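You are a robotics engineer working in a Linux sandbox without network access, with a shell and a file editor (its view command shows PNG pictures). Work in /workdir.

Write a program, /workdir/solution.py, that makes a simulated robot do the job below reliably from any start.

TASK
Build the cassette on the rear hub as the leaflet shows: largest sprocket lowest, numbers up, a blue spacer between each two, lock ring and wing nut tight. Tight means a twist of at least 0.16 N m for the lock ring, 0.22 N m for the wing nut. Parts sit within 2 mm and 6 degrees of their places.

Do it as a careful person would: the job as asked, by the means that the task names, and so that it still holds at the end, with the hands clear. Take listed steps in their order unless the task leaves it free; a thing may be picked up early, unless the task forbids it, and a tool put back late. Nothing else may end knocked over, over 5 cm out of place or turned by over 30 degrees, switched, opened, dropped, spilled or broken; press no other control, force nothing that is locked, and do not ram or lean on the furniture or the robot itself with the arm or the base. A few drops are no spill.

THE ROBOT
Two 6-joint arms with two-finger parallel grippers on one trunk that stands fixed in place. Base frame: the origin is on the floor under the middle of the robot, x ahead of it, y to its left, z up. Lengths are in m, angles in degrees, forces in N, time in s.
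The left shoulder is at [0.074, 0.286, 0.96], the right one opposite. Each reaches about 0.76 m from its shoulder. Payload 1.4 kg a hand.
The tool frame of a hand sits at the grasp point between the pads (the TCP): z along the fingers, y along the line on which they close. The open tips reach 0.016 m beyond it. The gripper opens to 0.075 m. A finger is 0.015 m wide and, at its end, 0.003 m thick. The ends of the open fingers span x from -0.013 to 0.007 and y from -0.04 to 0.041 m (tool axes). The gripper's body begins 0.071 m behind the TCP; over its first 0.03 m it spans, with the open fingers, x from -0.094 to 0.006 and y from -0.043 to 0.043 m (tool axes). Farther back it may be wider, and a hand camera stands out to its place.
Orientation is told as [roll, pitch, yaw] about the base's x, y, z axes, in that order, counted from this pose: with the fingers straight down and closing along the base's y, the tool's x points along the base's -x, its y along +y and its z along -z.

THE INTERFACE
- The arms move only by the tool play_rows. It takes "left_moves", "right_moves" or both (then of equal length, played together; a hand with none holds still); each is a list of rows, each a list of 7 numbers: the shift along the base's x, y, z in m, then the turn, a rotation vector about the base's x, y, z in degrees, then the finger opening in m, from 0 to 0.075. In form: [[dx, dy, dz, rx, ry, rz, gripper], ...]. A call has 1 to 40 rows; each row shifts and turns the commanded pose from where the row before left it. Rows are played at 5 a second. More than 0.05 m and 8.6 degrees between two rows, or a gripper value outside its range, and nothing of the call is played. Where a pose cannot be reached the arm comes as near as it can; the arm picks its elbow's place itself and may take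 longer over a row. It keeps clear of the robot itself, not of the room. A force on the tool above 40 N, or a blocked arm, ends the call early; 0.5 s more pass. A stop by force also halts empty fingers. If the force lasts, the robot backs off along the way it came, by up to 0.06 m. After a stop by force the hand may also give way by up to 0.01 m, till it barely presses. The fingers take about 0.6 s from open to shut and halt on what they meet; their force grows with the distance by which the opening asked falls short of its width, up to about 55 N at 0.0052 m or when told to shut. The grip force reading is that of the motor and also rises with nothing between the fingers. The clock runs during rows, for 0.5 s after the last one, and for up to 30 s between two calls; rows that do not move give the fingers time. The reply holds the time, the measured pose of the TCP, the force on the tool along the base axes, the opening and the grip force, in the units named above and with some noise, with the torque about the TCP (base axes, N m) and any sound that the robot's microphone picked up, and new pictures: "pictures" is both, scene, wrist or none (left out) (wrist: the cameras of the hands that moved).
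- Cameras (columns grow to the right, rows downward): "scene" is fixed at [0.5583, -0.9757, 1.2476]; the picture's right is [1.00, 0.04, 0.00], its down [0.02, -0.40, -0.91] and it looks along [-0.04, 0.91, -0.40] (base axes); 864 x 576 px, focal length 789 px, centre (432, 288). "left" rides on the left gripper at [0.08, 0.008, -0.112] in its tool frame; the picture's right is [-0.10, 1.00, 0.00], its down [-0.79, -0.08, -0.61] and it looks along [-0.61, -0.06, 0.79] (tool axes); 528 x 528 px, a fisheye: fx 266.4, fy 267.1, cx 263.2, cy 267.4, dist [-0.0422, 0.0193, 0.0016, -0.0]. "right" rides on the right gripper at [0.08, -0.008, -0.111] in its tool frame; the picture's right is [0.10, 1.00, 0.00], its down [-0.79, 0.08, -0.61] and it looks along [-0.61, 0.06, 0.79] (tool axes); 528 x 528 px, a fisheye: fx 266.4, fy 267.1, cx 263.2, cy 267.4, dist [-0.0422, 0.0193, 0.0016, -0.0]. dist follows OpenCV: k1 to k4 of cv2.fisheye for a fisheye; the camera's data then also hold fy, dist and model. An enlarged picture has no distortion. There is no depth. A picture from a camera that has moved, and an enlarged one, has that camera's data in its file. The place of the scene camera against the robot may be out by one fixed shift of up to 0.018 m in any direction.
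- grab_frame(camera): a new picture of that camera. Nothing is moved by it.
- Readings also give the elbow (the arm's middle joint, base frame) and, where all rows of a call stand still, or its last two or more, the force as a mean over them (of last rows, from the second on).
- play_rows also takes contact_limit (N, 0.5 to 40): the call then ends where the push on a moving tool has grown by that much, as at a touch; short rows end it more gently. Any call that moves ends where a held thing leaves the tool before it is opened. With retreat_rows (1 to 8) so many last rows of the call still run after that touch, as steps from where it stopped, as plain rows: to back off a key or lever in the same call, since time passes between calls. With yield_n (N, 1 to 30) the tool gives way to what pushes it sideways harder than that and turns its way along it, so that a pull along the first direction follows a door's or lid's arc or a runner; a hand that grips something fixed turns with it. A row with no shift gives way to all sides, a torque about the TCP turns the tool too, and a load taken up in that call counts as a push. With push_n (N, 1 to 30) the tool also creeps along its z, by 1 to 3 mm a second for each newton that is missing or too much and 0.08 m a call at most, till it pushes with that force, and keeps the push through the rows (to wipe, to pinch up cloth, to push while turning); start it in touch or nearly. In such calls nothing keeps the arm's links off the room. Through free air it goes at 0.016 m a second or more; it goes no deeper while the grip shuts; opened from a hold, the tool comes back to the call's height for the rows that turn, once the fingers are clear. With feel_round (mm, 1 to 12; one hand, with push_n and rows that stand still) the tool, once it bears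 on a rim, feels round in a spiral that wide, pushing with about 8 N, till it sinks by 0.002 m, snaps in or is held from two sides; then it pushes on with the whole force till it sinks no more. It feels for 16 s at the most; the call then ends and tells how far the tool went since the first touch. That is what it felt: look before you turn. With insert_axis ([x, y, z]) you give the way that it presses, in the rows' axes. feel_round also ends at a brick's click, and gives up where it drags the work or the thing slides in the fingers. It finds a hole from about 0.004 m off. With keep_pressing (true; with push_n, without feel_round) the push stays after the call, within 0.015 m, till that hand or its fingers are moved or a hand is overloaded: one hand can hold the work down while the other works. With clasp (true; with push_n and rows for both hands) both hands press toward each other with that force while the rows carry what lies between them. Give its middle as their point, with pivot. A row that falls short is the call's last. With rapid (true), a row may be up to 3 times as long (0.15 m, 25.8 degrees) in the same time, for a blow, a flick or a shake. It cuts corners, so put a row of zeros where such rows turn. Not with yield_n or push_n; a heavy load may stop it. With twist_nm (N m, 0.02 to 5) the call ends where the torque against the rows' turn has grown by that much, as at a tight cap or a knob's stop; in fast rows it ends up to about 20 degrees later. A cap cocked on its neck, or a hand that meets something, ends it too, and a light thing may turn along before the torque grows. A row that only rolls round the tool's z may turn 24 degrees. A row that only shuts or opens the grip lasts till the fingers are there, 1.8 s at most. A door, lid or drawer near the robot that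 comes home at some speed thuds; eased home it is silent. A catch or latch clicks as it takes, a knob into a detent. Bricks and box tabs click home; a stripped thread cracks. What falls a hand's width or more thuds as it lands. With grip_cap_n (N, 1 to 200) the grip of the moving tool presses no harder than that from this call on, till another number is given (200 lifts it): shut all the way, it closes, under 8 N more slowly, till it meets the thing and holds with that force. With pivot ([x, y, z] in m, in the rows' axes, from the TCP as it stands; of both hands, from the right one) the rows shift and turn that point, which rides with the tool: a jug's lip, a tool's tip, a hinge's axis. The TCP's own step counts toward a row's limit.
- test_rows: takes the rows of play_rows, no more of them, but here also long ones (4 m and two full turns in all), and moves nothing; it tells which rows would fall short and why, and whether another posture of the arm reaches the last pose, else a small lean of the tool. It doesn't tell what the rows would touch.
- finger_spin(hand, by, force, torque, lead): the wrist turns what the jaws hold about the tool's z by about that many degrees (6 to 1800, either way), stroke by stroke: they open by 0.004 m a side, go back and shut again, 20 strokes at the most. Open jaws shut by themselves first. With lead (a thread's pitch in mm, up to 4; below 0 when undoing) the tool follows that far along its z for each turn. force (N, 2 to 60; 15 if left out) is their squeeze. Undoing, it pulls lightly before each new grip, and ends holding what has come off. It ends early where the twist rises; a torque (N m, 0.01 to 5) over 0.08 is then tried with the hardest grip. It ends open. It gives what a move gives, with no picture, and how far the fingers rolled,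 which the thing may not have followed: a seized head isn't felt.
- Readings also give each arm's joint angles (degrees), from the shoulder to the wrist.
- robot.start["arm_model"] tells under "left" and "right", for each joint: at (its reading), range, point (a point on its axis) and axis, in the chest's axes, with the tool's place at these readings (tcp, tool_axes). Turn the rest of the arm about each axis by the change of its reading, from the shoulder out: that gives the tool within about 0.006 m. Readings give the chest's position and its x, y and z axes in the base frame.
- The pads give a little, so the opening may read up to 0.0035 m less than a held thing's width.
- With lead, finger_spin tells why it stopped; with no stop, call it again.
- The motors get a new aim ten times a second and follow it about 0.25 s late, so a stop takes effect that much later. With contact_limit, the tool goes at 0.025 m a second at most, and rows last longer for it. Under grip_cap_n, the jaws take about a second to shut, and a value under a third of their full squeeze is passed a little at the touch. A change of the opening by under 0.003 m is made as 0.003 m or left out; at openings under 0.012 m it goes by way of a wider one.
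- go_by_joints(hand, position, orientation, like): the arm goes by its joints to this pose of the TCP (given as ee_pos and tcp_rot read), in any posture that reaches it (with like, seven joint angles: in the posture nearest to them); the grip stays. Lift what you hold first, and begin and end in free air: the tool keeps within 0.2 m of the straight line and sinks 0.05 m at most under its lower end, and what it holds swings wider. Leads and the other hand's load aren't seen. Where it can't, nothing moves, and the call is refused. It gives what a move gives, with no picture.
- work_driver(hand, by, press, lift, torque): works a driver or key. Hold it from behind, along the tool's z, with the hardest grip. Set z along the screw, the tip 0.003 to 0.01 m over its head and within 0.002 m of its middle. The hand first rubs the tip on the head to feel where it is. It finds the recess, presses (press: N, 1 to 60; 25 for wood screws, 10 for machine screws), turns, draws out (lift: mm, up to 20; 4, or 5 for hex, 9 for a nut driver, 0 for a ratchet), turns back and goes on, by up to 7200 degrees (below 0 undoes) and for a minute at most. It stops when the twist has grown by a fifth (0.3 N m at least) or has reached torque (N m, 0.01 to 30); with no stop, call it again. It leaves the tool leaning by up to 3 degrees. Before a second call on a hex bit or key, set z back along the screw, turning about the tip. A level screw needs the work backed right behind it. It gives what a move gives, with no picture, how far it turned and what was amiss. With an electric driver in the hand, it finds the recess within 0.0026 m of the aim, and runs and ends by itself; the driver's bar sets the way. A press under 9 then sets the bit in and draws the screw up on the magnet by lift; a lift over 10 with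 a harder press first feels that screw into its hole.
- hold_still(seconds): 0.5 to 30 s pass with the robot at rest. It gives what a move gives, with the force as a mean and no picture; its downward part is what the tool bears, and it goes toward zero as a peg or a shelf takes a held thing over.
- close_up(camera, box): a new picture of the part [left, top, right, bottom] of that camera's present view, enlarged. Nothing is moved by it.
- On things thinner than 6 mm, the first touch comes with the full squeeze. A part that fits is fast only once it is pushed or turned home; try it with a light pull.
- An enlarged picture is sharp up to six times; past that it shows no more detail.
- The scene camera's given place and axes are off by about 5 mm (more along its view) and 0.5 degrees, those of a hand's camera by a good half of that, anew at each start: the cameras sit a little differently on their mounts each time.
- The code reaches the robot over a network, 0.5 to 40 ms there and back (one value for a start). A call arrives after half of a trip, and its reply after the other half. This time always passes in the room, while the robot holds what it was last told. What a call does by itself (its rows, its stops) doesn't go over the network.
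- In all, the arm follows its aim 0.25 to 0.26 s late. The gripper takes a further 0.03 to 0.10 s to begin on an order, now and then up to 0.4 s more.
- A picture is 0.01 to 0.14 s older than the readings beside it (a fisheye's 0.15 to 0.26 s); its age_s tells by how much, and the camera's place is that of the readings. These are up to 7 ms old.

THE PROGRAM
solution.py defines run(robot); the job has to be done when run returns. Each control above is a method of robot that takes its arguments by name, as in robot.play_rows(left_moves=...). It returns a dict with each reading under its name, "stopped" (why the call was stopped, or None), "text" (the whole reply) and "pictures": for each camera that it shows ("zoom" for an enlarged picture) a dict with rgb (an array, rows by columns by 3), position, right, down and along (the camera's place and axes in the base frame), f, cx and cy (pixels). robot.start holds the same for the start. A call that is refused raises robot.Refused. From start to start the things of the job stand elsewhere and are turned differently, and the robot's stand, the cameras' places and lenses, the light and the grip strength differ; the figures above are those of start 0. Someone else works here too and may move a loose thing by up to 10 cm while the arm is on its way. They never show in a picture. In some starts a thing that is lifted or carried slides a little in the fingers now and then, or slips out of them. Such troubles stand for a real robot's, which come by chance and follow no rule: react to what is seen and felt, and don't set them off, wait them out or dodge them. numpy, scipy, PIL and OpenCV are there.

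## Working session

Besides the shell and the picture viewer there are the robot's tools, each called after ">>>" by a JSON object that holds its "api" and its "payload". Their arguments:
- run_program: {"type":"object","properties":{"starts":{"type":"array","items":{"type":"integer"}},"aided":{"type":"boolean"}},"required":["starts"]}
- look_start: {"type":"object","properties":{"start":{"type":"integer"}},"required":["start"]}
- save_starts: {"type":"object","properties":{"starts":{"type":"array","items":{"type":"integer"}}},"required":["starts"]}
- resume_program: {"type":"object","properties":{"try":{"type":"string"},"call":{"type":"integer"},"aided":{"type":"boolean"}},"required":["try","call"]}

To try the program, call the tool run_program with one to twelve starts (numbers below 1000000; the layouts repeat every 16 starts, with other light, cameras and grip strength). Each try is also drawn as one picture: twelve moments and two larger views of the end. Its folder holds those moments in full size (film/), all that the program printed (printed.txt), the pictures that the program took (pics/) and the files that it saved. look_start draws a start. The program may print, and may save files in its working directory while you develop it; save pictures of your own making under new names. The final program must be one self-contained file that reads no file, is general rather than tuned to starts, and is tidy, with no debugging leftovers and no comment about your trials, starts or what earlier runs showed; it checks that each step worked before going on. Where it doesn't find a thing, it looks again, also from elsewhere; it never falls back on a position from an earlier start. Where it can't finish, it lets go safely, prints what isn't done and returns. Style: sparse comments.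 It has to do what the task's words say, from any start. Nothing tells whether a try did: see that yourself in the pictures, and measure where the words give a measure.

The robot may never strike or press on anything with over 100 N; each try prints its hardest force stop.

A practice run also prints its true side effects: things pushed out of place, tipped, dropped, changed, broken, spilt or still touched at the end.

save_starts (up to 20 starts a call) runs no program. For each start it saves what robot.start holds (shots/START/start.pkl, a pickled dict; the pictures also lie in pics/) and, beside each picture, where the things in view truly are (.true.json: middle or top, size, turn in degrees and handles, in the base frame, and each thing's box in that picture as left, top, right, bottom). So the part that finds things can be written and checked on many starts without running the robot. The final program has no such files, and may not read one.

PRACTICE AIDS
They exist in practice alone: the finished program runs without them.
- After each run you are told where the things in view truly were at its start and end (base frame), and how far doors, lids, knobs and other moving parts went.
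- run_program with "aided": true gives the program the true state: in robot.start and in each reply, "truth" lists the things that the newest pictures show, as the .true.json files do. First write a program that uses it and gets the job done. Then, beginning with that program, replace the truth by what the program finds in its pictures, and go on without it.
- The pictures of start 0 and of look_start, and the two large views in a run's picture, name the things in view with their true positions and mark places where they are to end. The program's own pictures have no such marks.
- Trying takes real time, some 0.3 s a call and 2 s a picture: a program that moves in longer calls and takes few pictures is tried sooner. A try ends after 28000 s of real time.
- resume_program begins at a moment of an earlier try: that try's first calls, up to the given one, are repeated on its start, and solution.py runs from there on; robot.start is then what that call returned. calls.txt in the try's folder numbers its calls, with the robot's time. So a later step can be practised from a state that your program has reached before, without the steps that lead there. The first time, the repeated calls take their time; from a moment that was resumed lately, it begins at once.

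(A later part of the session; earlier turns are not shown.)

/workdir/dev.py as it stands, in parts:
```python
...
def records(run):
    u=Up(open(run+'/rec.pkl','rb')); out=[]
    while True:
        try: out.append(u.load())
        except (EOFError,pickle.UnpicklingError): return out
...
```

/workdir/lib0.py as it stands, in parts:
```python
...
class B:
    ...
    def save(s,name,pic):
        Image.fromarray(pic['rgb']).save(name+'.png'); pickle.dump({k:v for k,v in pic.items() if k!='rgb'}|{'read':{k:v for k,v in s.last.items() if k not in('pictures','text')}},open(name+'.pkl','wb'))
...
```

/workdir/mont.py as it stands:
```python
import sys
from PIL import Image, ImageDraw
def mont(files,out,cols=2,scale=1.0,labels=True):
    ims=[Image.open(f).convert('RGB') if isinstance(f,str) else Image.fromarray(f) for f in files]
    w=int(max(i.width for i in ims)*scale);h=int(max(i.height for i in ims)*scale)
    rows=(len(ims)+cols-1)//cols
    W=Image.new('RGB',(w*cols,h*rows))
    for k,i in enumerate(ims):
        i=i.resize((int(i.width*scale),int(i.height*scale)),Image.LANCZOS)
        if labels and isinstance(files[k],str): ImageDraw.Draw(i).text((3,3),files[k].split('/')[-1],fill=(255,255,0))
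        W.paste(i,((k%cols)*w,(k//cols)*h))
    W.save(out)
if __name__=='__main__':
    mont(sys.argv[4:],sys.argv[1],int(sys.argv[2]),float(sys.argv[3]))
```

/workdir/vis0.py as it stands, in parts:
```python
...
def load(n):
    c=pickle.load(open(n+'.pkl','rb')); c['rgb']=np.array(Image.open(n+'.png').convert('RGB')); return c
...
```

View /workdir/runs/051_start505/film.png

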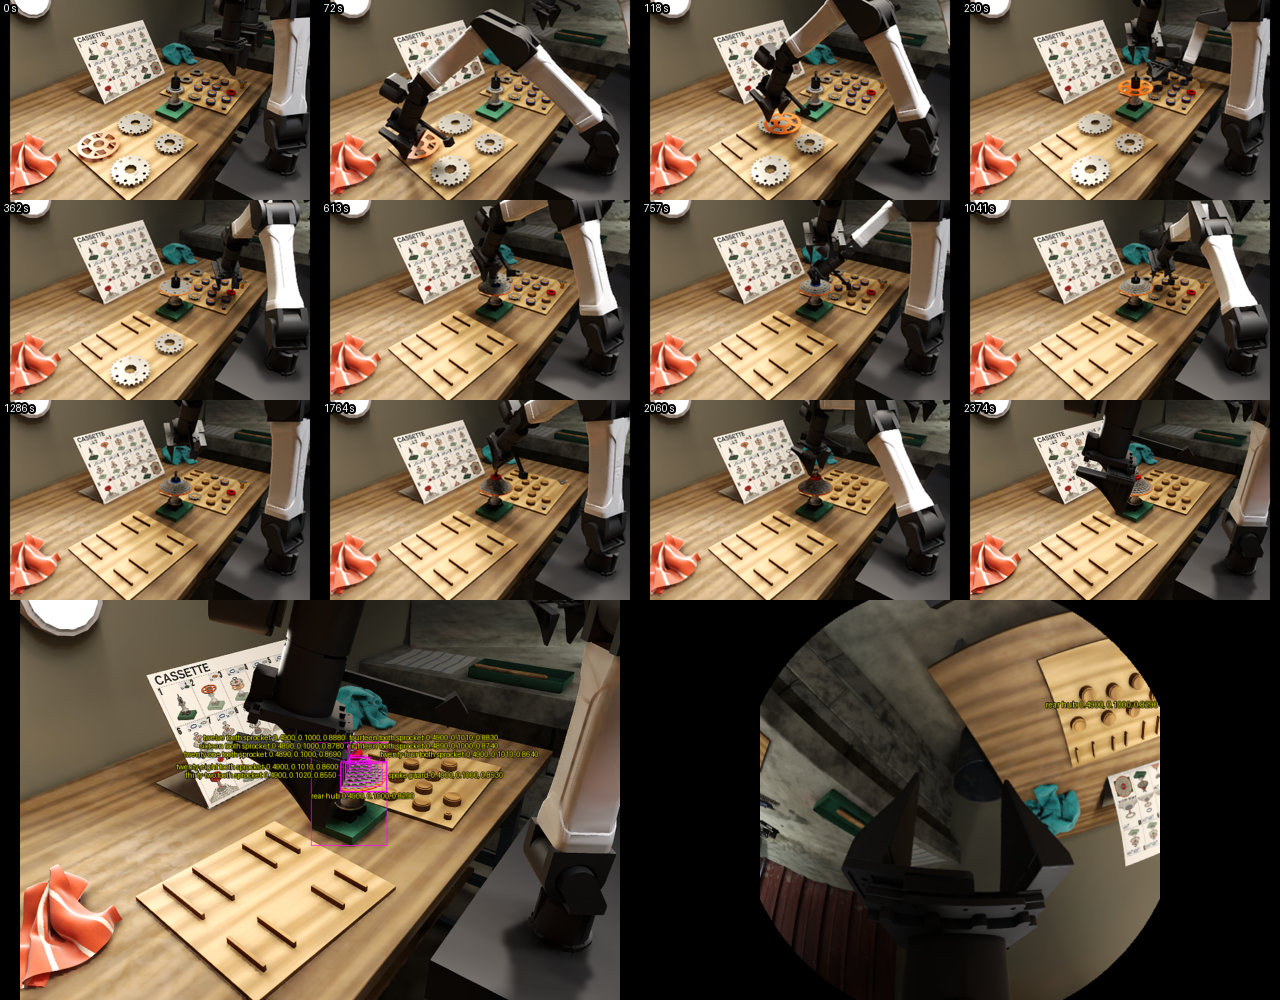

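```bash
cd /workdir; cat src/f_bench.py src/e_room.py
```

```text
# ---------------------------------------------------------------- the bench and what is on it

TABLE, STANDS = 0.74, 0.021
CELL, GOOD = 0.25, 0.5
CELLS = [np.array([x, y, TABLE + STANDS]) for y in (0.42, 0.17, -0.08, -0.33) for x in (0.31, 0.56)]


def post_round(points):
    middle = points.mean(0)
    return np.array([*middle[:2], np.hypot(*(points - middle)[:, :2].T).max(), points[:, 2].min(), points[:, 2].max()])


class Bench:
    """post: the pose, by its readings, from which the left hand's camera watches the hub.

    give: how much slimmer than their parts the stands are taken to be.
    """

    def __init__(self, robot):
        self.arms = {name: Arm(robot, name) for name in HANDS}
        self.parts, self.built, self.stands, self.loose = all_parts(), [], [], []
        self.hub = self.post = self.hub_by_readings = None
        self.sites, self.give = {}, 0.0

    @property
    def table(self):
        return TABLE if self.hub is None else self.hub.p[2] - HUB_HEIGHT

    @property
    def to_do(self):
        return self.parts[len(self.built):]

    def stack(self):
        """The hub with what is on it."""
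        bodies = [Placed(body, part.place) for part in self.built[-4:] for body in part.shape.bodies]
        lowest = [Placed(part.shape.bodies[0], part.place) for part in self.built[:-4][:1]]
        return Shape([*AXLE, *FREEHUB, *bodies, *([] if lowest else FLANGE)], BARREL + lowest)

    def room(self, arm, without=None, alone=False):
        """What is in an arm's way; a part that it is to take is not, nor what that lies on."""
        balls = np.zeros((0, 4)) if alone else balls_of(self.arms[OTHER[arm.name]])
        if self.hub is None:
            return Room(TABLE + HUB_HEIGHT + AXLE_TOP + 0.01, [], balls)
        posts = self.stands + [post_round(part.pose @ part.hull) for part in self.to_do if part.pose is not None]
        if without is not None:
            at, reach = (without.pose @ without.middle)[:2], without.radius * without.disturbed
            posts = [post for post in posts if norm(post[:2] - at) > post[2] + reach]
        posts = [post - [0, 0, min(self.give, 0.7 * post[2]), 0, 0] for post in posts]
        posts += [post_round(self.hub @ part.place @ part.hull) for part in self.built] + [*map(post_round, self.loose)]
        posts += [np.r_[(self.hub @ np.r_[post[:2], 0])[:2], post[2], post[3:] + self.hub.p[2]] for post in HUB_POSTS]
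        return Room(self.table, posts, balls)

    def go(self, arm, goal):
        """Moves through free air; the other arm makes way if it has to."""
        for _ in range(2):
            arm.rest_aim()
            way = self.room(arm).route(arm, goal)
            if way is None:
                self.park(self.arms[OTHER[arm.name]])
                way = self.room(arm).route(arm, goal) or self.room(arm).route(arm, goal, 0.008)
            if way is None:
                raise Failed(f"the {arm.name} arm has no clear way")
            arm.follow(way)
            if not arm.strayed(0.02, 5):
                return
            log('STRAYED go', step(arm.read, arm.aim) * [1000, 1000, 1000, 1, 1, 1], last_text())

    def make_room(self, arm, poses):
        """Sends the other arm away if it stands near any of these poses."""
        other = self.arms[OTHER[arm.name]]
        if any(gap_between(arm_balls(arm.base, arm.joints(pose), OPEN, arm.load), balls_of(other)) < 0.05 for pose in poses):
            self.park(other)

    def park(self, arm):
        bearing = 35 * SIDE[arm.name]
        goal = Pose(arm.base + 0.28 * heading(bearing) + 0.08 * Z, attitude(bearing, 15))
        arm.rest_aim()
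        way = self.room(arm).route(arm, goal) or self.room(arm).route(arm, goal, 0.005)
        if way is None:
            raise Failed(f"the {arm.name} arm cannot make way")
        arm.follow(way)

    def look_down_on(self, point, again=0):
        arm = min(self.arms.values(), key=lambda arm: norm(point - arm.base))
        room = self.room(arm, alone=True)
        for pose in lookouts(arm, point, [0.38], range(70 - 10 * again, 30, -5), [(0, 25, -25)[again % 3]], [12]):
            spare, gap = room.fits(arm, pose, OPEN)
            if spare > 6 and gap > 0.025:
                self.go(arm, pose)
                return arm
        return None

    def taken(self, part, pose):
        """Whether another part is known to lie there; one that has fallen may lie on another."""
        return any(norm((other.pose @ other.middle - pose @ part.middle)[:2]) <
                   (part.radius * (other.name == part.name) if part.disturbed else other.radius + part.radius / 2 + 5 * MM)
                   for other in self.to_do if other.pose is not None)

    def scan(self, cell, wanted, again):
        """Looks over a cell for the wanted parts; gives the places where the hub may stand."""
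        arm = self.look_down_on(cell, again)
        if arm is None:
            return []
        if arm.mount_score < 0.6:
            arm.calibrate()
        kinds, spots, feet, seen = [part.name for part in self.parts], [], [], []
        for dx, dy in itertools.product((-CELL / 4, CELL / 4), repeat=2):
            point = np.array([cell[0] + dx, cell[1] + dy, self.table])
            view = overhead(arm.close_up(point + 0.02 * Z + 0.125 * RING, 0), point + 0.015 * Z, 0.15)
            if self.built and self.post is None:
                guard = self.built[0]
                feet += [(0.03 * (1 - match), guesses[0].shifted(-guard.seat * Z))
                         for match, guesses in guard.spots(view, point + (HUB_HEIGHT + guard.seat) * Z, 1)]
            feet += green_feet(view, point + 0.015 * Z)
            for part in {part.name: part for part in wanted}.values():
                stand = min(part.stand, 0.013) if part.disturbed else part.stand
                spots += [(*spot, part) for spot in part.spots(view, point + stand * Z, kinds.count(part.name))]
        missed, read, pose = [], arm.read, arm.pose
        for _, guesses, kind in sorted(spots, key=lambda spot: -spot[0]):
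            part, at = next((p for p in wanted if p.name == kind.name and p.pose is None), None), guesses[0] @ kind.middle
            if part is None or self.taken(part, guesses[0]) or any(k is kind and norm(p - at) < 0.015 for k, p in missed):
                continue
            view = arm.close_up(at, part.shape.radius + 0.018)
            fit = part.find([view], guesses, 0.018, 12 if part.disturbed else 3, [arm.blind()])
            if fit.score > GOOD and part.stands_out(view, fit.pose):
                part.pose = fit.pose
                seen.append((part, arm.pose.inv @ fit.pose))
            else:
                missed.append((kind, at))
        for part, held in seen:
            if part.height < 5 * MM and part.pose.tilt < 6 and not part.disturbed:
                arm.learn_tilt(arm.pose @ held, 0.04 / part.radius)
        for part, held in seen:
            part.pose = arm.pose @ held
        return [(misfit, arm.corrected(read) @ pose.inv @ foot) for misfit, foot in feet]

    def survey(self, parts, near=None):
        """Looks for these parts, and for the hub if it is lost, going over the bench up to three times."""
        for again in range(3):
            feet = []
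            for part in parts:
                part.disturbed |= again == 2 and part.pose is None
            for cell in CELLS if near is None else sorted(CELLS, key=lambda cell: norm(cell - near)):
                wanted = [part for part in parts if part.pose is None]
                if wanted or self.post is None and not any(misfit < 0.012 for misfit, _ in feet):
                    feet += self.scan(cell, wanted, again)
            for _, guess in sorted(feet, key=lambda foot: foot[0])[:4]:
                if self.post is None:
                    self.find_hub(guess)
            if self.post is not None and all(part.pose is not None for part in parts):
                break
        self.line_up()
        if self.post is None or parts and parts[0].pose is None:
            raise Stuck("cannot find the " + ("hub" if self.post is None else parts[0].name))

    def line_up(self):
        """The sprockets lie in line with their rails; the 16-tooth one, which repeats in no turn, tells how."""
        railed = [part for part in self.to_do if isinstance(part, Sprocket) and part.railed and part.pose is not None]
        for part in railed:
            part.pose = part.nearest(part.pose, railed[-1].pose)

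    def choose_post(self, point):
        """A pose from which the left camera sees all of a hub whose top is at this point."""
        eye = self.arms["left"]
        room = self.room(eye, alone=True)
        for pose in lookouts(eye, point - 0.04 * Z, (0.3, 0.34, 0.38), (45, 40, 35), (-20, 0, 25), [12]):
            spare, gap = room.fits(eye, pose, OPEN)
            if spare > 6 and gap > 0.015:
                return pose
        return None

    def hub_views(self, hub):
        eye = self.arms["left"]
        return [eye.close_up(hub @ np.array([[0, 0, AXLE_TOP], [0, 0, -0.045]]), 0.03),
                eye.close_up(hub @ (0.08 * RING + FOOT.high * Z), 0.01)]

    def foot(self):
        return Shape([FOOT], self.stack().solids)

    def find_hub(self, guess):
        eye, post = self.arms["left"], self.choose_post(guess.p)
        if post is None:
            return
        if eye.opening < 0.06:
            eye.grip(OPEN)
        self.go(eye, post)
        views, blind, first = self.hub_views(guess), [eye.blind()], self.hub is None
        turns = [guess.yaw + quarter + turn for quarter in (0, 90) for turn in range(-9, 10, 3)]
        turns = turns if first else [self.hub.yaw + turn for turn in range(-45, 46, 3)]
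        foot = locate(views[1:], self.foot(), [flat(guess.p, turn) for turn in turns], 0.03, (1, 1, 3), blind, tries=5).pose
        whole = Shape([*self.stack().bodies, *LOWER], self.stack().solids[len(self.stack().bodies):])
        fits = [locate(views, whole, [foot @ flat(0 * Z, a)], 0.008, (3, 3, 2), blind) for a in (0, 180)[:1 + first]]
        fit = max(fits, key=lambda fit: fit.score + 2 * agreement(views[0], RIBS, fit.pose, blind))
        log('HUB', '%.2f' % fit.score, brief(fit.pose))
        if fit.score > (0.4 if first else 0.3) and fit.pose.tilt < 10:
            self.post, self.hub_by_readings = eye.aim, eye.read @ eye.pose.inv @ fit.pose
            self.hub, self.sites = eye.learn_tilt(fit.pose, 0.3), {}

    def watch(self):
        """Brings the left camera to its post; gives the hub's pose from there."""
        eye = self.arms["left"]
        if eye.opening < 0.06:
            eye.grip(OPEN)
        if norm(eye.aim.p - self.post.p) > MM:
            self.go(eye, eye.corrected(self.post))
        eye.rest()
        return eye.pose @ eye.read.inv @ self.hub_by_readings

    def check_hub(self):
        """Finds the hub anew if it no longer stands where it stood."""
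        if self.post is not None:
            hub, eye = self.watch(), self.arms["left"]
            view = eye.close_up(hub @ (0.08 * RING + FOOT.high * Z), 0.01)
            fit = locate([view], self.foot(), [hub], 6 * MM, (0.1, 0.1, 2), [eye.blind()], rise=0.002 * MM)
            log('FOOT', '%.2f' % fit.score, brief(hub.inv @ fit.pose))
            if fit.score > 0.4 and norm(fit.pose.p - hub.p) < 4 * MM and abs((hub.inv @ fit.pose).yaw) < 1.5:
                return
        self.post = None
        self.find_hub(self.hub)
        if self.post is None:
            self.survey([], self.hub.p)


# ---------------------------------------------------------------- keeping clear

PLATFORM_FRONT, PLATFORM_TOP = 0.165, 0.89
BOWS = (0, 0), (8, 0), (8, 8), (16, 0), (16, 16), (28, 10), (28, 28), (45, 20), (45, 45)


def arm_balls(base, q, opening, load=np.zeros((0, 3))):
    """Rows of x, y, z and radius that stand for the hand, its load and the arm's links."""
    pose, (_, elbow, bend, wrist) = forward(base, q)
    points = pose @ np.vstack([hand_points(opening), load])
    drum = wrist + 0.06 * np.cross(unit(wrist - bend), heading(q[0] + 90))
    links = np.vstack([np.linspace(elbow, bend, 7), wrist, drum])
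    return np.vstack([np.c_[points, np.zeros(len(points))], np.c_[links, np.full(len(links), 0.042)]])


def balls_of(arm):
    return arm_balls(arm.base, arm.joints(arm.pose), arm.width, arm.load)


def gap_between(balls, others):
    return (cdist(balls[:, :3], others[:, :3]) - balls[:, 3:] - others[:, 3]).min(initial=np.inf)


class Room:
    """What an arm must not meet: the table, the robot's platform, upright posts and balls."""

    def __init__(self, table, posts, balls):
        self.table, self.posts, self.balls = table, np.reshape(posts, (-1, 5)), np.reshape(balls, (-1, 4))

    def gap(self, balls):
        p, r = balls[:, :3], balls[:, 3]
        gap = np.minimum(p[:, 2] - self.table, np.maximum(p[:, 0] - PLATFORM_FRONT, p[:, 2] - PLATFORM_TOP))
        if len(self.posts):
            radius, low, high = self.posts[:, 2:].T
            out = cdist(p[:, :2], self.posts[:, :2]) - radius
            gap = np.minimum(gap, np.maximum(out, np.maximum(low - p[:, 2:], p[:, 2:] - high)).min(1))
        return min((gap - r).min(), gap_between(balls, self.balls) - 0.015)

    def fits(self, arm, pose, opening):
        """Degrees that the joints have to spare at a pose, and the gap left there."""
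        q, spare = arm.reach(pose)
        return spare, self.gap(arm_balls(arm.base, q, opening, arm.load)) if spare > 0 else -1.0

    def route(self, arm, goal, margin=0.025):
        """A clear way to the goal, or None."""
        start, goal = arm.target, arm.reachable(goal)
        gaps = [self.gap(arm_balls(arm.base, arm.joints(end), arm.width, arm.load)) for end in (start, goal)]
        for way in ways(arm, start, goal) if gaps[1] >= 0 else ():
            poses = [forward(arm.base, q)[0] for q in way]
            needs = (min(margin, gaps[0] + 0.15 * norm(pose.p - start.p) - 0.003,
                         gaps[1] + 0.15 * norm(pose.p - goal.p) - 0.003) for pose in poses)
            if all(self.gap(arm_balls(arm.base, q, arm.width, arm.load)) > need for q, need in zip(way, needs)):
                return poses
        return None


def ways(arm, start, goal):
    """Ways by the joints, ever more bowed up and back, and upright at the lower end."""
    for (lift, fold), rise in itertools.product(BOWS, (0, 0.06, 0.12)):
        top = min(start.p[2], goal.p[2]) + rise
        up, down = ([arm.reach(end.shifted(Z * h)) for h in np.arange(0, max(top - end.p[2], 0) + MM, 0.015)]
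                    for end in (start, goal))
        if all(spare > 2 for _, spare in up[1:] + down[1:]):
            a, b = up[-1][0], down[-1][0]
            t = np.linspace(0, 1, 3 + int(abs(b - a).max() + 2 * lift) // 4)[1:-1, None]
            bow = (1 - abs(2 * t - 1) ** 3) * [0, -lift - fold / 2, fold, lift - fold / 2, 0, 0]
            across = np.clip(a + t * (b - a) + bow, np.minimum(LOW + arm.offset + 3, b), np.maximum(HIGH + arm.offset - 3, b))
            yield [q for q, _ in up[1:]] + list(across) + [q for q, _ in down[::-1]]


def lookouts(arm, point, distances, elevations, turns, dips, rolls=(0,)):
    """Poses from which the camera sees a point; dip is how far off the fingers' direction."""
    bearing = azimuth(point - arm.base)
    for distance, elevation, turn, dip, roll in itertools.product(distances, elevations, turns, dips, rolls):
        ray = heading(bearing + turn) * cos(elevation) - Z * sin(elevation)
        R = rot(ray * roll) @ attitude(bearing + turn, 90 - elevation - dip)
        yield Pose(point - distance * ray - R @ arm.mount.p, R)
```

```bash
cd /workdir; sed -n 1,40p src/a_kin.py; sed -n 1,119p src/c_parts.py; cat exp/e21.py; cat dry.py
```

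```text
"""Builds the cassette on the rear hub. Lengths are in metres, angles in degrees."""
import collections
import functools
import itertools

import cv2
import numpy as np
from scipy.spatial import ConvexHull
from scipy.spatial.distance import cdist

MM = 0.001
X, Y, Z = np.eye(3)
HANDS = ("left", "right")
OTHER = {"left": "right", "right": "left"}
SIDE = {"left": 1.0, "right": -1.0}


class Failed(Exception):
    """A step did not work."""

    weight = 1


class Stuck(Failed):
    """A step did not work, and trying it again is not likely to help."""

    weight = 4


# ---------------------------------------------------------------- geometry

def norm(v):
    return float(np.linalg.norm(v))


def unit(v):
    return v / (np.linalg.norm(v, axis=-1, keepdims=True) + 1e-12)


def sin(a):


# ---------------------------------------------------------------- the parts

TOOTH = (0, 0.08, 0.16, 0.24, 0.32, 0.425, 0.5), (-3.85, -3.7, -3.25, -2.35, -0.7, 2.1, 2.25)
SPLINE = 40.0
Thread = collections.namedtuple("Thread", "start pitch tight")


def notched(count, width, radius, notch):
    """Radii of a circle with evenly spread notches, the first on the x axis."""
    return np.where(abs(radius * sin(wrap(ANGLES, 360 / count))) < width / 2, notch, radius)


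def oblong(length, width):
    return 0.5 / np.maximum(abs(cos(ANGLES)) / length, abs(sin(ANGLES)) / width)


def blueness(rgb):
    return np.log((2 * rgb[..., 2] + 16) / (rgb[..., 0] + rgb[..., 1] + 16))


class Part:
    """Its frame lies in the middle of its underside.

    seat: its height on the hub (mm), from the top of the freehub. mouth: the height at which it begins to go on.
    period: the turn after which its outline repeats, 0 if it is round.
    stand: how far over the table it is laid out (mm).
    pose: where it lies, if that is known. place: its pose in the hub's frame, once it is fitted.
    """

    fair_match = 0.36

    def __init__(self, name, bodies, seat, period=0.0, stand=21.0, colour=None, mouth=0.0, thread=None):
        self.name, self.shape, self.seat, self.period = name, Shape(bodies), seat * MM, period
        self.radius, self.height, self.stand, self.colour = bodies[0].radius, bodies[0].high, stand * MM, colour
        self.outline, self.repeat, self.mouth, self.thread = self.shape, period, mouth * MM, thread
        self.pose, self.place, self.disturbed = None, None, False
        rim = heading(np.arange(0, 360, 30)) * self.radius
        self.hull = np.vstack([rim, rim + Z * self.height] + [b.points for b in bodies if isinstance(b, Block)])
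        self.middle = Z * self.hull[:, 2].max() / 2
        self.face = heading(np.arange(0, 360, 15)) * (bodies[0].bore.radius.max() + 1.4 * MM) + Z * self.height

    def turned(self, pose, doubt=180.0, apart=1.4 * MM):
        """The pose in each turn that needs trying when its own is known to within so many degrees."""
        half = min(doubt, self.period / 2)
        count = int(np.radians(half) * self.shape.radius / apart + 0.5)
        return [pose @ flat(0 * Z, k * half / (count + 0.5)) for k in range(-count, count + 1)]

    def either_way_up(self, pose):
        return [pose]

    def nearest(self, pose, other):
        """Of the turns that leave it as it is, the one nearest to another pose."""
        off = (pose.inv @ other).yaw
        return pose @ flat(0 * Z, off - wrap(off, self.repeat) if self.repeat else off)

    def tipped(self, pose, rings, share=1.0):
        """The pose and, if the part has fallen, rings of ever more tilted ones."""
        pace = share * np.clip(np.degrees(8 * MM / self.radius), 7, 14)
        return [pose] + [pose.turned(k * pace * axis) for k in range(1, rings * self.disturbed + 1)
                         for axis in heading(np.arange(6 * k) * 60 / k)]

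    def spots(self, view, point, count):
        """Where it may lie round a point of an overhead view: (match, guesses)."""
        guesses = [turn for pose in self.tipped(flat(point), 3 if self.radius > 0.025 else 4)
                   for turn in self.turned(pose, apart=2.5 * MM)]
        found, strict = [], 0.6 if self.disturbed else 1.0
        for match, pose in search(view, self.outline, guesses, 0.075, count=count + 2 * self.disturbed):
            apart = all(norm(pose.p - other.p) > self.radius / 2 for _, other in found)
            if match > strict * self.fair_match and apart and self.has_colour(view, pose, strict / 2):
                found.append((match, pose))
        return [(match, [turn for tip in self.tipped(pose, 1, 0.5) for turn in self.turned(tip, apart=1.4 * MM / strict)])
                for match, pose in found[:count + 2]]

    def stands_out(self, view, pose):
        """Whether it has its look as it lies on the bench."""
        return self.has_colour(view, pose)

    def has_colour(self, view, pose, share=0.5):
        if self.colour is None:
            return True
        rgb = sample(view.rgb, view.project(pose @ self.face)[None])[0].astype(float)
        return np.mean(self.colour(*rgb.T)) > share

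    def find(self, views, guesses, radius, tilt, others=()):
        """Its fit, when nothing sure is known of its turn."""
        return locate(views, self.outline, guesses, radius, (tilt, tilt, 8 if self.period else 0.01), others)

    def refit(self, view, others):
        """Its fit close to where it was last seen."""
        return locate([view], self.shape, [self.pose], 6 * MM, (2, 2, 2 if self.period else 0.01), others)


class Sprocket(Part):
    fair_match = 0.24

    def __init__(self, teeth, seat):
        pitch = 360 / teeth
        circle = 6.35 / sin(pitch / 2)
        rim = circle + np.interp(abs(wrap(ANGLES, pitch)) / pitch, *TOOTH)
        holes = [((circle - 13.25) * heading(a), 4.2) for a in range(10, 360, 40) if teeth > 20]
        super().__init__(f"{teeth}-tooth sprocket", [Prism(0, 1.8, rim, notched(9, 4.4, 17.6, 16.3), holes)], seat, pitch)
        self.teeth, self.outline, self.repeat = teeth, Shape([Prism(0, 1.8, rim)]), 360 / np.gcd(teeth, 9)

    @property
    def railed(self):
        """Whether it lies on rails whose corners reach its rim."""
        return 16 <= self.teeth <= 21 and not self.disturbed

    def find(self, views, guesses, radius, tilt, others=()):
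        """Fits the teeth, then tries each of them for the one at which the splines begin."""
        pose = super().find(views, guesses, radius, tilt, others).pose
        turns = [pose @ flat(0 * Z, k * self.period) for k in range(self.teeth // np.gcd(self.teeth, 9))]
        pose = max(turns, key=lambda turn: agreement(views[0], self.shape, turn, others))
        return Fit(views, self.shape, pose, [2 * MM] * 3 + [tilt, tilt, 2], others, spans=(3, 2))


class Tall(Part):
def run(robot):
    robot=dev_start(robot); b=restore(Builder) if CK else Builder(robot)
    try:
        if b.hub is None: b.survey(b.parts)
        for p in b.parts[len(b.built):UPTO]:
            checkpoint(b,'p%d'%len(b.built))
            b.mount(p)
        checkpoint(b,'p%d'%len(b.built))
    except Exception: log(traceback.format_exc())
    log('RESULT',len(b.built))
    b.stand_back()
UPTO=20
"""dry run of the logic with a perfect arm and vision that returns its guess"""
import dev, sys, pickle, traceback
from dev import *
class Fake:
    class Refused(Exception): pass
    def __init__(s,b):
        s.b=b; s.pose={h:a.read for h,a in b.arms.items()}; s.w={h:.075 for h in HANDS}; s.t=0; s.tw=0; s.short={}; s.n=0
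    def reply(s,stopped=None):
        d=dict(stopped=stopped,text='')
        for h in HANDS:
            m=s.pose[h].R@DOWN
            d.update({h+'_tcp_rot':[atan(m[2,1],m[2,2]),-np.degrees(np.arcsin(np.clip(m[2,0],-1,1))),atan(m[1,0],m[0,0])],h+'_ee_pos':s.pose[h].p,h+'_width':s.w[h],h+'_wrist_force':[0]*3,h+'_wrist_torque':[0,0,.5*(s.b.arms[h].opening==0)]})
        return d
    def play_rows(s,left_moves=None,right_moves=None,**k):
        h,rows=('left',left_moves) if left_moves else ('right',right_moves); assert 1<=len(rows)<=40; s.n+=1
        for r in np.array(rows):
            if norm(r[:3])>.05 or norm(r[3:6])>8.6: print('REFUSED',r); raise s.Refused('row too long')
            s.pose[h]=Pose(s.pose[h].p+r[:3],rot(r[3:6])@s.pose[h].R); s.t+=.2
            if inverse(s.b.arms[h].base,s.pose[h])[1]<-1: s.note(h)
        s.t+=.5; s.w[h]=r[6] or s.b.hold.width-.0015
        if 'twist_nm' in k:
            s.tw+=1
            if s.b.site.inv@s.pose[h]@s.b.hold.tool.inv@np.zeros(3)@Z<s.b.part.seat+.0003: return s.reply('torque')
        return s.reply()
    def note(s,h):
        q,sp=inverse(s.b.arms[h].base,s.pose[h]); key=(s.b.part.name[:5],'<'.join(f.name for f in traceback.extract_stack()[::-1][3:6]),'j%d'%np.minimum(q-LOW,HIGH-q).argmin())
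        s.short[key]=min(s.short.get(key,0),round(sp))
    def close_up(s,camera,box):
        a=s.b.arms[camera]; c=s.pose[camera]@a.given_mount
        return dict(pictures=dict(zoom=dict(rgb=np.zeros((32,32,3),np.uint8),position=c.p,right=c.R[:,0],down=c.R[:,1],along=c.R[:,2],f=900,cx=16,cy=16)))
class F:
    def __init__(s,p): s.pose,s.score=p,.9
dev.locate=lambda views,shape,guesses,*a,**k: F(guesses[len(guesses)//2] if len(guesses)<40 else guesses[0])
dev.Sprocket.find=lambda s,views,guesses,*a,**k: dev.locate(views,None,guesses)
dev.Part.has_colour=lambda *a:True
msgs=[]
dev.log=lambda *a: msgs.append(' '.join(map(str,a))) if a[0] in('STROKES','TROUBLE','  MISS','NOT ON HUB') or 'STRAY' in a[0] else None
def make(i,rng=None):
    b=synthetic(i,rng); r=Fake(b)
    for a in b.arms.values(): a.robot=r
    b.go(b.arms['left'],b.choose_post(b.hub.p)); b.post,b.hub_by_readings=b.arms['left'].aim,b.hub
    return b,r
if __name__=='__main__':
  for i in map(int,sys.argv[1:]):
    b,r=make(i); msgs.clear()
    try:
        for p in b.parts: b.mount(p)
        b.stand_back()
    except Exception: traceback.print_exc(limit=-3)
    print(i,len(b.built),'t %.0f calls %d '%(r.t,r.n),r.short,sorted(m for m in set(msgs) if 'MISS' not in m)[:5])
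```

```bash
cd /workdir; tail -3 runs/051_start505/calls.txt | cut -c1-300; cat > /tmp/f.py <<'E'
from dev import *
import pickle
r=pickle.load(open('runs/051_start505/rec.pkl','rb')) if 0 else records('051_start505') 
print(type(r), len(r)); x=r[-1]; print(str(x)[:1500])
E
timeout 60 python3 - < /tmp/f.py
```

```text
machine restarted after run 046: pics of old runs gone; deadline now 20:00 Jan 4
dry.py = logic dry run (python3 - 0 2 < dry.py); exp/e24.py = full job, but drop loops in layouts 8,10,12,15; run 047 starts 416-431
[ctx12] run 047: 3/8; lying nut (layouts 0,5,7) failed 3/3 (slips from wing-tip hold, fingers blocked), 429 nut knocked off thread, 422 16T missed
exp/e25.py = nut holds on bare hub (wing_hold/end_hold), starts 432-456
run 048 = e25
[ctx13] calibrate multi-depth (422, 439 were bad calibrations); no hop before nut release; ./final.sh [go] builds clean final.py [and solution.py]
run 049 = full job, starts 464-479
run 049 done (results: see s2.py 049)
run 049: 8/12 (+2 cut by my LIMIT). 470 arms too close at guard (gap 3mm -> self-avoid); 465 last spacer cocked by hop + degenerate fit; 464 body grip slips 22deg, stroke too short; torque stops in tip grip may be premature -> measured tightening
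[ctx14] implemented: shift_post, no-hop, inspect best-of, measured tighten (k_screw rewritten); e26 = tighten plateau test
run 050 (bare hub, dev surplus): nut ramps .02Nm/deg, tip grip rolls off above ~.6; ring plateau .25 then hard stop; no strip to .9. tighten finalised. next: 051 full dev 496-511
1812 2369.9 s play_rows
1813 2373.4 s play_rows
1814 2374.1 s play_rowsTraceback (most recent call last):
  File "<stdin>", line 3, in <module>
  File "/workdir/dev.py", line 58, in records
    u=Up(open(run+'/rec.pkl','rb')); out=[]
         ~~~~^^^^^^^^^^^^^^^^^^^^^
FileNotFoundError: [Errno 2] No such file or directory: '051_start505/rec.pkl'
```

```bash
cd /workdir; python3 - <<'E'
import json,glob
for i in range(16):
    fs=sorted(glob.glob(f'shots/{i}/pics/*scene*.true.json'))
    if not fs: print(i,'none'); continue
    t=json.load(open(fs[0]))
    if i==0: print(json.dumps(t)[:1500])
E
ls runs/051_start505/pics | tail -5; ls runs/051_start505/film
```

```text
{"time_s": 0.0, "things": [{"name": "rear hub", "centre": [0.544, 0.0, 0.829], "size": [0.13, 0.1, 0.178], "yaw": -90.0, "tilt": 0, "foot_top_z": [0.74, 0.918], "box": [405, 205, 481, 351]}, {"name": "spoke guard", "centre": [0.65, 0.346, 0.762], "size": [0.137, 0.137, 0.002], "yaw": -88.0, "tilt": 0, "foot_top_z": [0.761, 0.763], "box": [470, 218, 547, 246]}, {"name": "thirty-two tooth sprocket", "centre": [0.655, 0.186, 0.762], "size": [0.13, 0.132, 0.002], "yaw": -88.0, "tilt": 0, "foot_top_z": [0.761, 0.763], "box": [474, 250, 559, 283]}, {"name": "spacer", "centre": [0.535, -0.211, 0.764], "size": [0.041, 0.041, 0.003], "yaw": -90.0, "tilt": 0, "foot_top_z": [0.763, 0.766], "box": [412, 382, 449, 404]}, {"name": "twenty-eight tooth sprocket", "centre": [0.49, 0.346, 0.762], "size": [0.115, 0.116, 0.002],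 "yaw": -88.0, "tilt": 0, "foot_top_z": [0.761, 0.763], "box": [386, 219, 442, 242]}, {"name": "spacer", "centre": [0.535, -0.291, 0.764], "size": [0.041, 0.041, 0.003], "yaw": -90.0, "tilt": 0, "foot_top_z": [0.763, 0.766], "box": [407, 421, 448, 446]}, {"name": "twenty-four tooth sprocket", "centre": [0.489, 0.181, 0.762], "size": [0.099, 0.101, 0.002], "yaw": -88.0, "tilt": 0, "foot_top_z": [0.761, 0.763], "box": [380, 253, 434, 278]}, {"name": "spacer", "centre": [0.435, -0.126, 0.764], "size": [0.041, 0.041, 0.003], "yaw": -90.0, "tilt": 0, "foot_top_z": [0.763, 0.766], "box": [336, 346, 370, 364]}, {"name": "twenty-one tooth sprocket", "centre": [0.618, -0.137, 0.76
983_zoom.png
989_zoom.json
989_zoom.png
997_zoom.json
997_zoom.png
00_0s.png
01_72s.png
02_118s.png
03_230s.png
04_362s.png
05_613s.png
06_757s.png
07_1041s.png
08_1286s.png
09_1764s.png
10_2060s.png
11_2374s.png
```

```bash
cd /workdir; python3 - <<'E'
import json,glob
for i in range(16):
    seen={}
    for f in sorted(glob.glob(f'shots/{i}/pics/*.true.json')):
        for t in json.load(open(f))['things']:
            if 'spro' in t['name']: seen[t['name'].split(' tooth')[0]]=t['tilt']
    print(i,seen)
E
cat > /tmp/f.py <<'E'
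from dev import *
import glob
from PIL import Image
ims=[]
for run in sorted(glob.glob('runs/051_*')):
    fs=sorted(glob.glob(run+'/pics/*_zoom.png'),key=lambda f:int(f.split('/')[-1].split('_')[0]))
    ims.append(Image.open(fs[-1]).convert('RGB').resize((380,380)))
W=Image.new('RGB',(380*4,380*3))
for k,im in enumerate(ims): W.paste(im,(380*(k%4),380*(k//4)))
W.save('/tmp/m.png')
E
timeout 60 python3 - < /tmp/f.py
```

```text
0 {'thirty-two': 0, 'twenty-eight': 0, 'twenty-four': 0, 'twenty-one': 0, 'eighteen': 0, 'sixteen': 0, 'fourteen': 0}
1 {'thirty-two': 0, 'twenty-eight': 0, 'twenty-four': 0, 'twenty-one': 0, 'eighteen': 0, 'sixteen': 0, 'fourteen': 0}
2 {'thirty-two': 0, 'twenty-eight': 0, 'twenty-four': 0, 'twenty-one': 0, 'eighteen': 0, 'sixteen': 0, 'fourteen': 0}
3 {'thirty-two': 0, 'twenty-eight': 0, 'twenty-four': 0, 'twenty-one': 0, 'eighteen': 0, 'sixteen': 0, 'fourteen': 0}
4 {'thirty-two': 0, 'twenty-eight': 0, 'twenty-four': 0, 'twenty-one': 0, 'eighteen': 0, 'sixteen': 0, 'fourteen': 0}
5 {'thirty-two': 0, 'twenty-eight': 0, 'twenty-four': 0, 'twenty-one': 0, 'eighteen': 0, 'sixteen': 0, 'fourteen': 0}
6 {'thirty-two': 0, 'twenty-eight': 0, 'twenty-four': 0, 'twenty-one': 0, 'eighteen': 0, 'sixteen': 0, 'fourteen': 0}
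7 {'thirty-two': 0, 'twenty-eight': 0, 'twenty-four': 0, 'twenty-one': 0, 'eighteen': 0, 'sixteen': 0, 'fourteen': 0}
8 {'thirty-two': 0, 'twenty-eight': 0, 'twenty-four': 0, 'twenty-one': 0, 'eighteen': 0, 'sixteen': 0, 'fourteen': 0}
9 {'thirty-two': 0, 'twenty-eight': 0, 'twenty-four': 0, 'twenty-one': 0, 'eighteen': 0, 'sixteen': 0, 'fourteen': 0}
10 {'thirty-two': 0, 'twenty-eight': 0, 'twenty-four': 0, 'twenty-one': 0, 'eighteen': 0, 'sixteen': 0, 'fourteen': 0}
11 {'thirty-two': 0, 'twenty-eight': 0, 'twenty-four': 0, 'twenty-one': 0, 'eighteen': 0, 'sixteen': 0, 'fourteen': 0}
12 {'thirty-two': 0, 'twenty-eight': 0, 'twenty-four': 0, 'twenty-one': 0, 'eighteen': 0, 'sixteen': 0, 'fourteen': 0}
13 {'thirty-two': 0, 'twenty-eight': 0, 'twenty-four': 0, 'twenty-one': 0, 'eighteen': 0, 'sixteen': 0, 'fourteen': 0}
14 {'thirty-two': 0, 'twenty-eight': 0, 'twenty-four': 0, 'twenty-one': 0, 'eighteen': 0, 'sixteen': 0, 'fourteen': 0}
15 {'thirty-two': 0, 'twenty-eight': 0, 'twenty-four': 0, 'twenty-one': 0, 'eighteen': 0, 'sixteen': 0, 'fourteen': 0}
```

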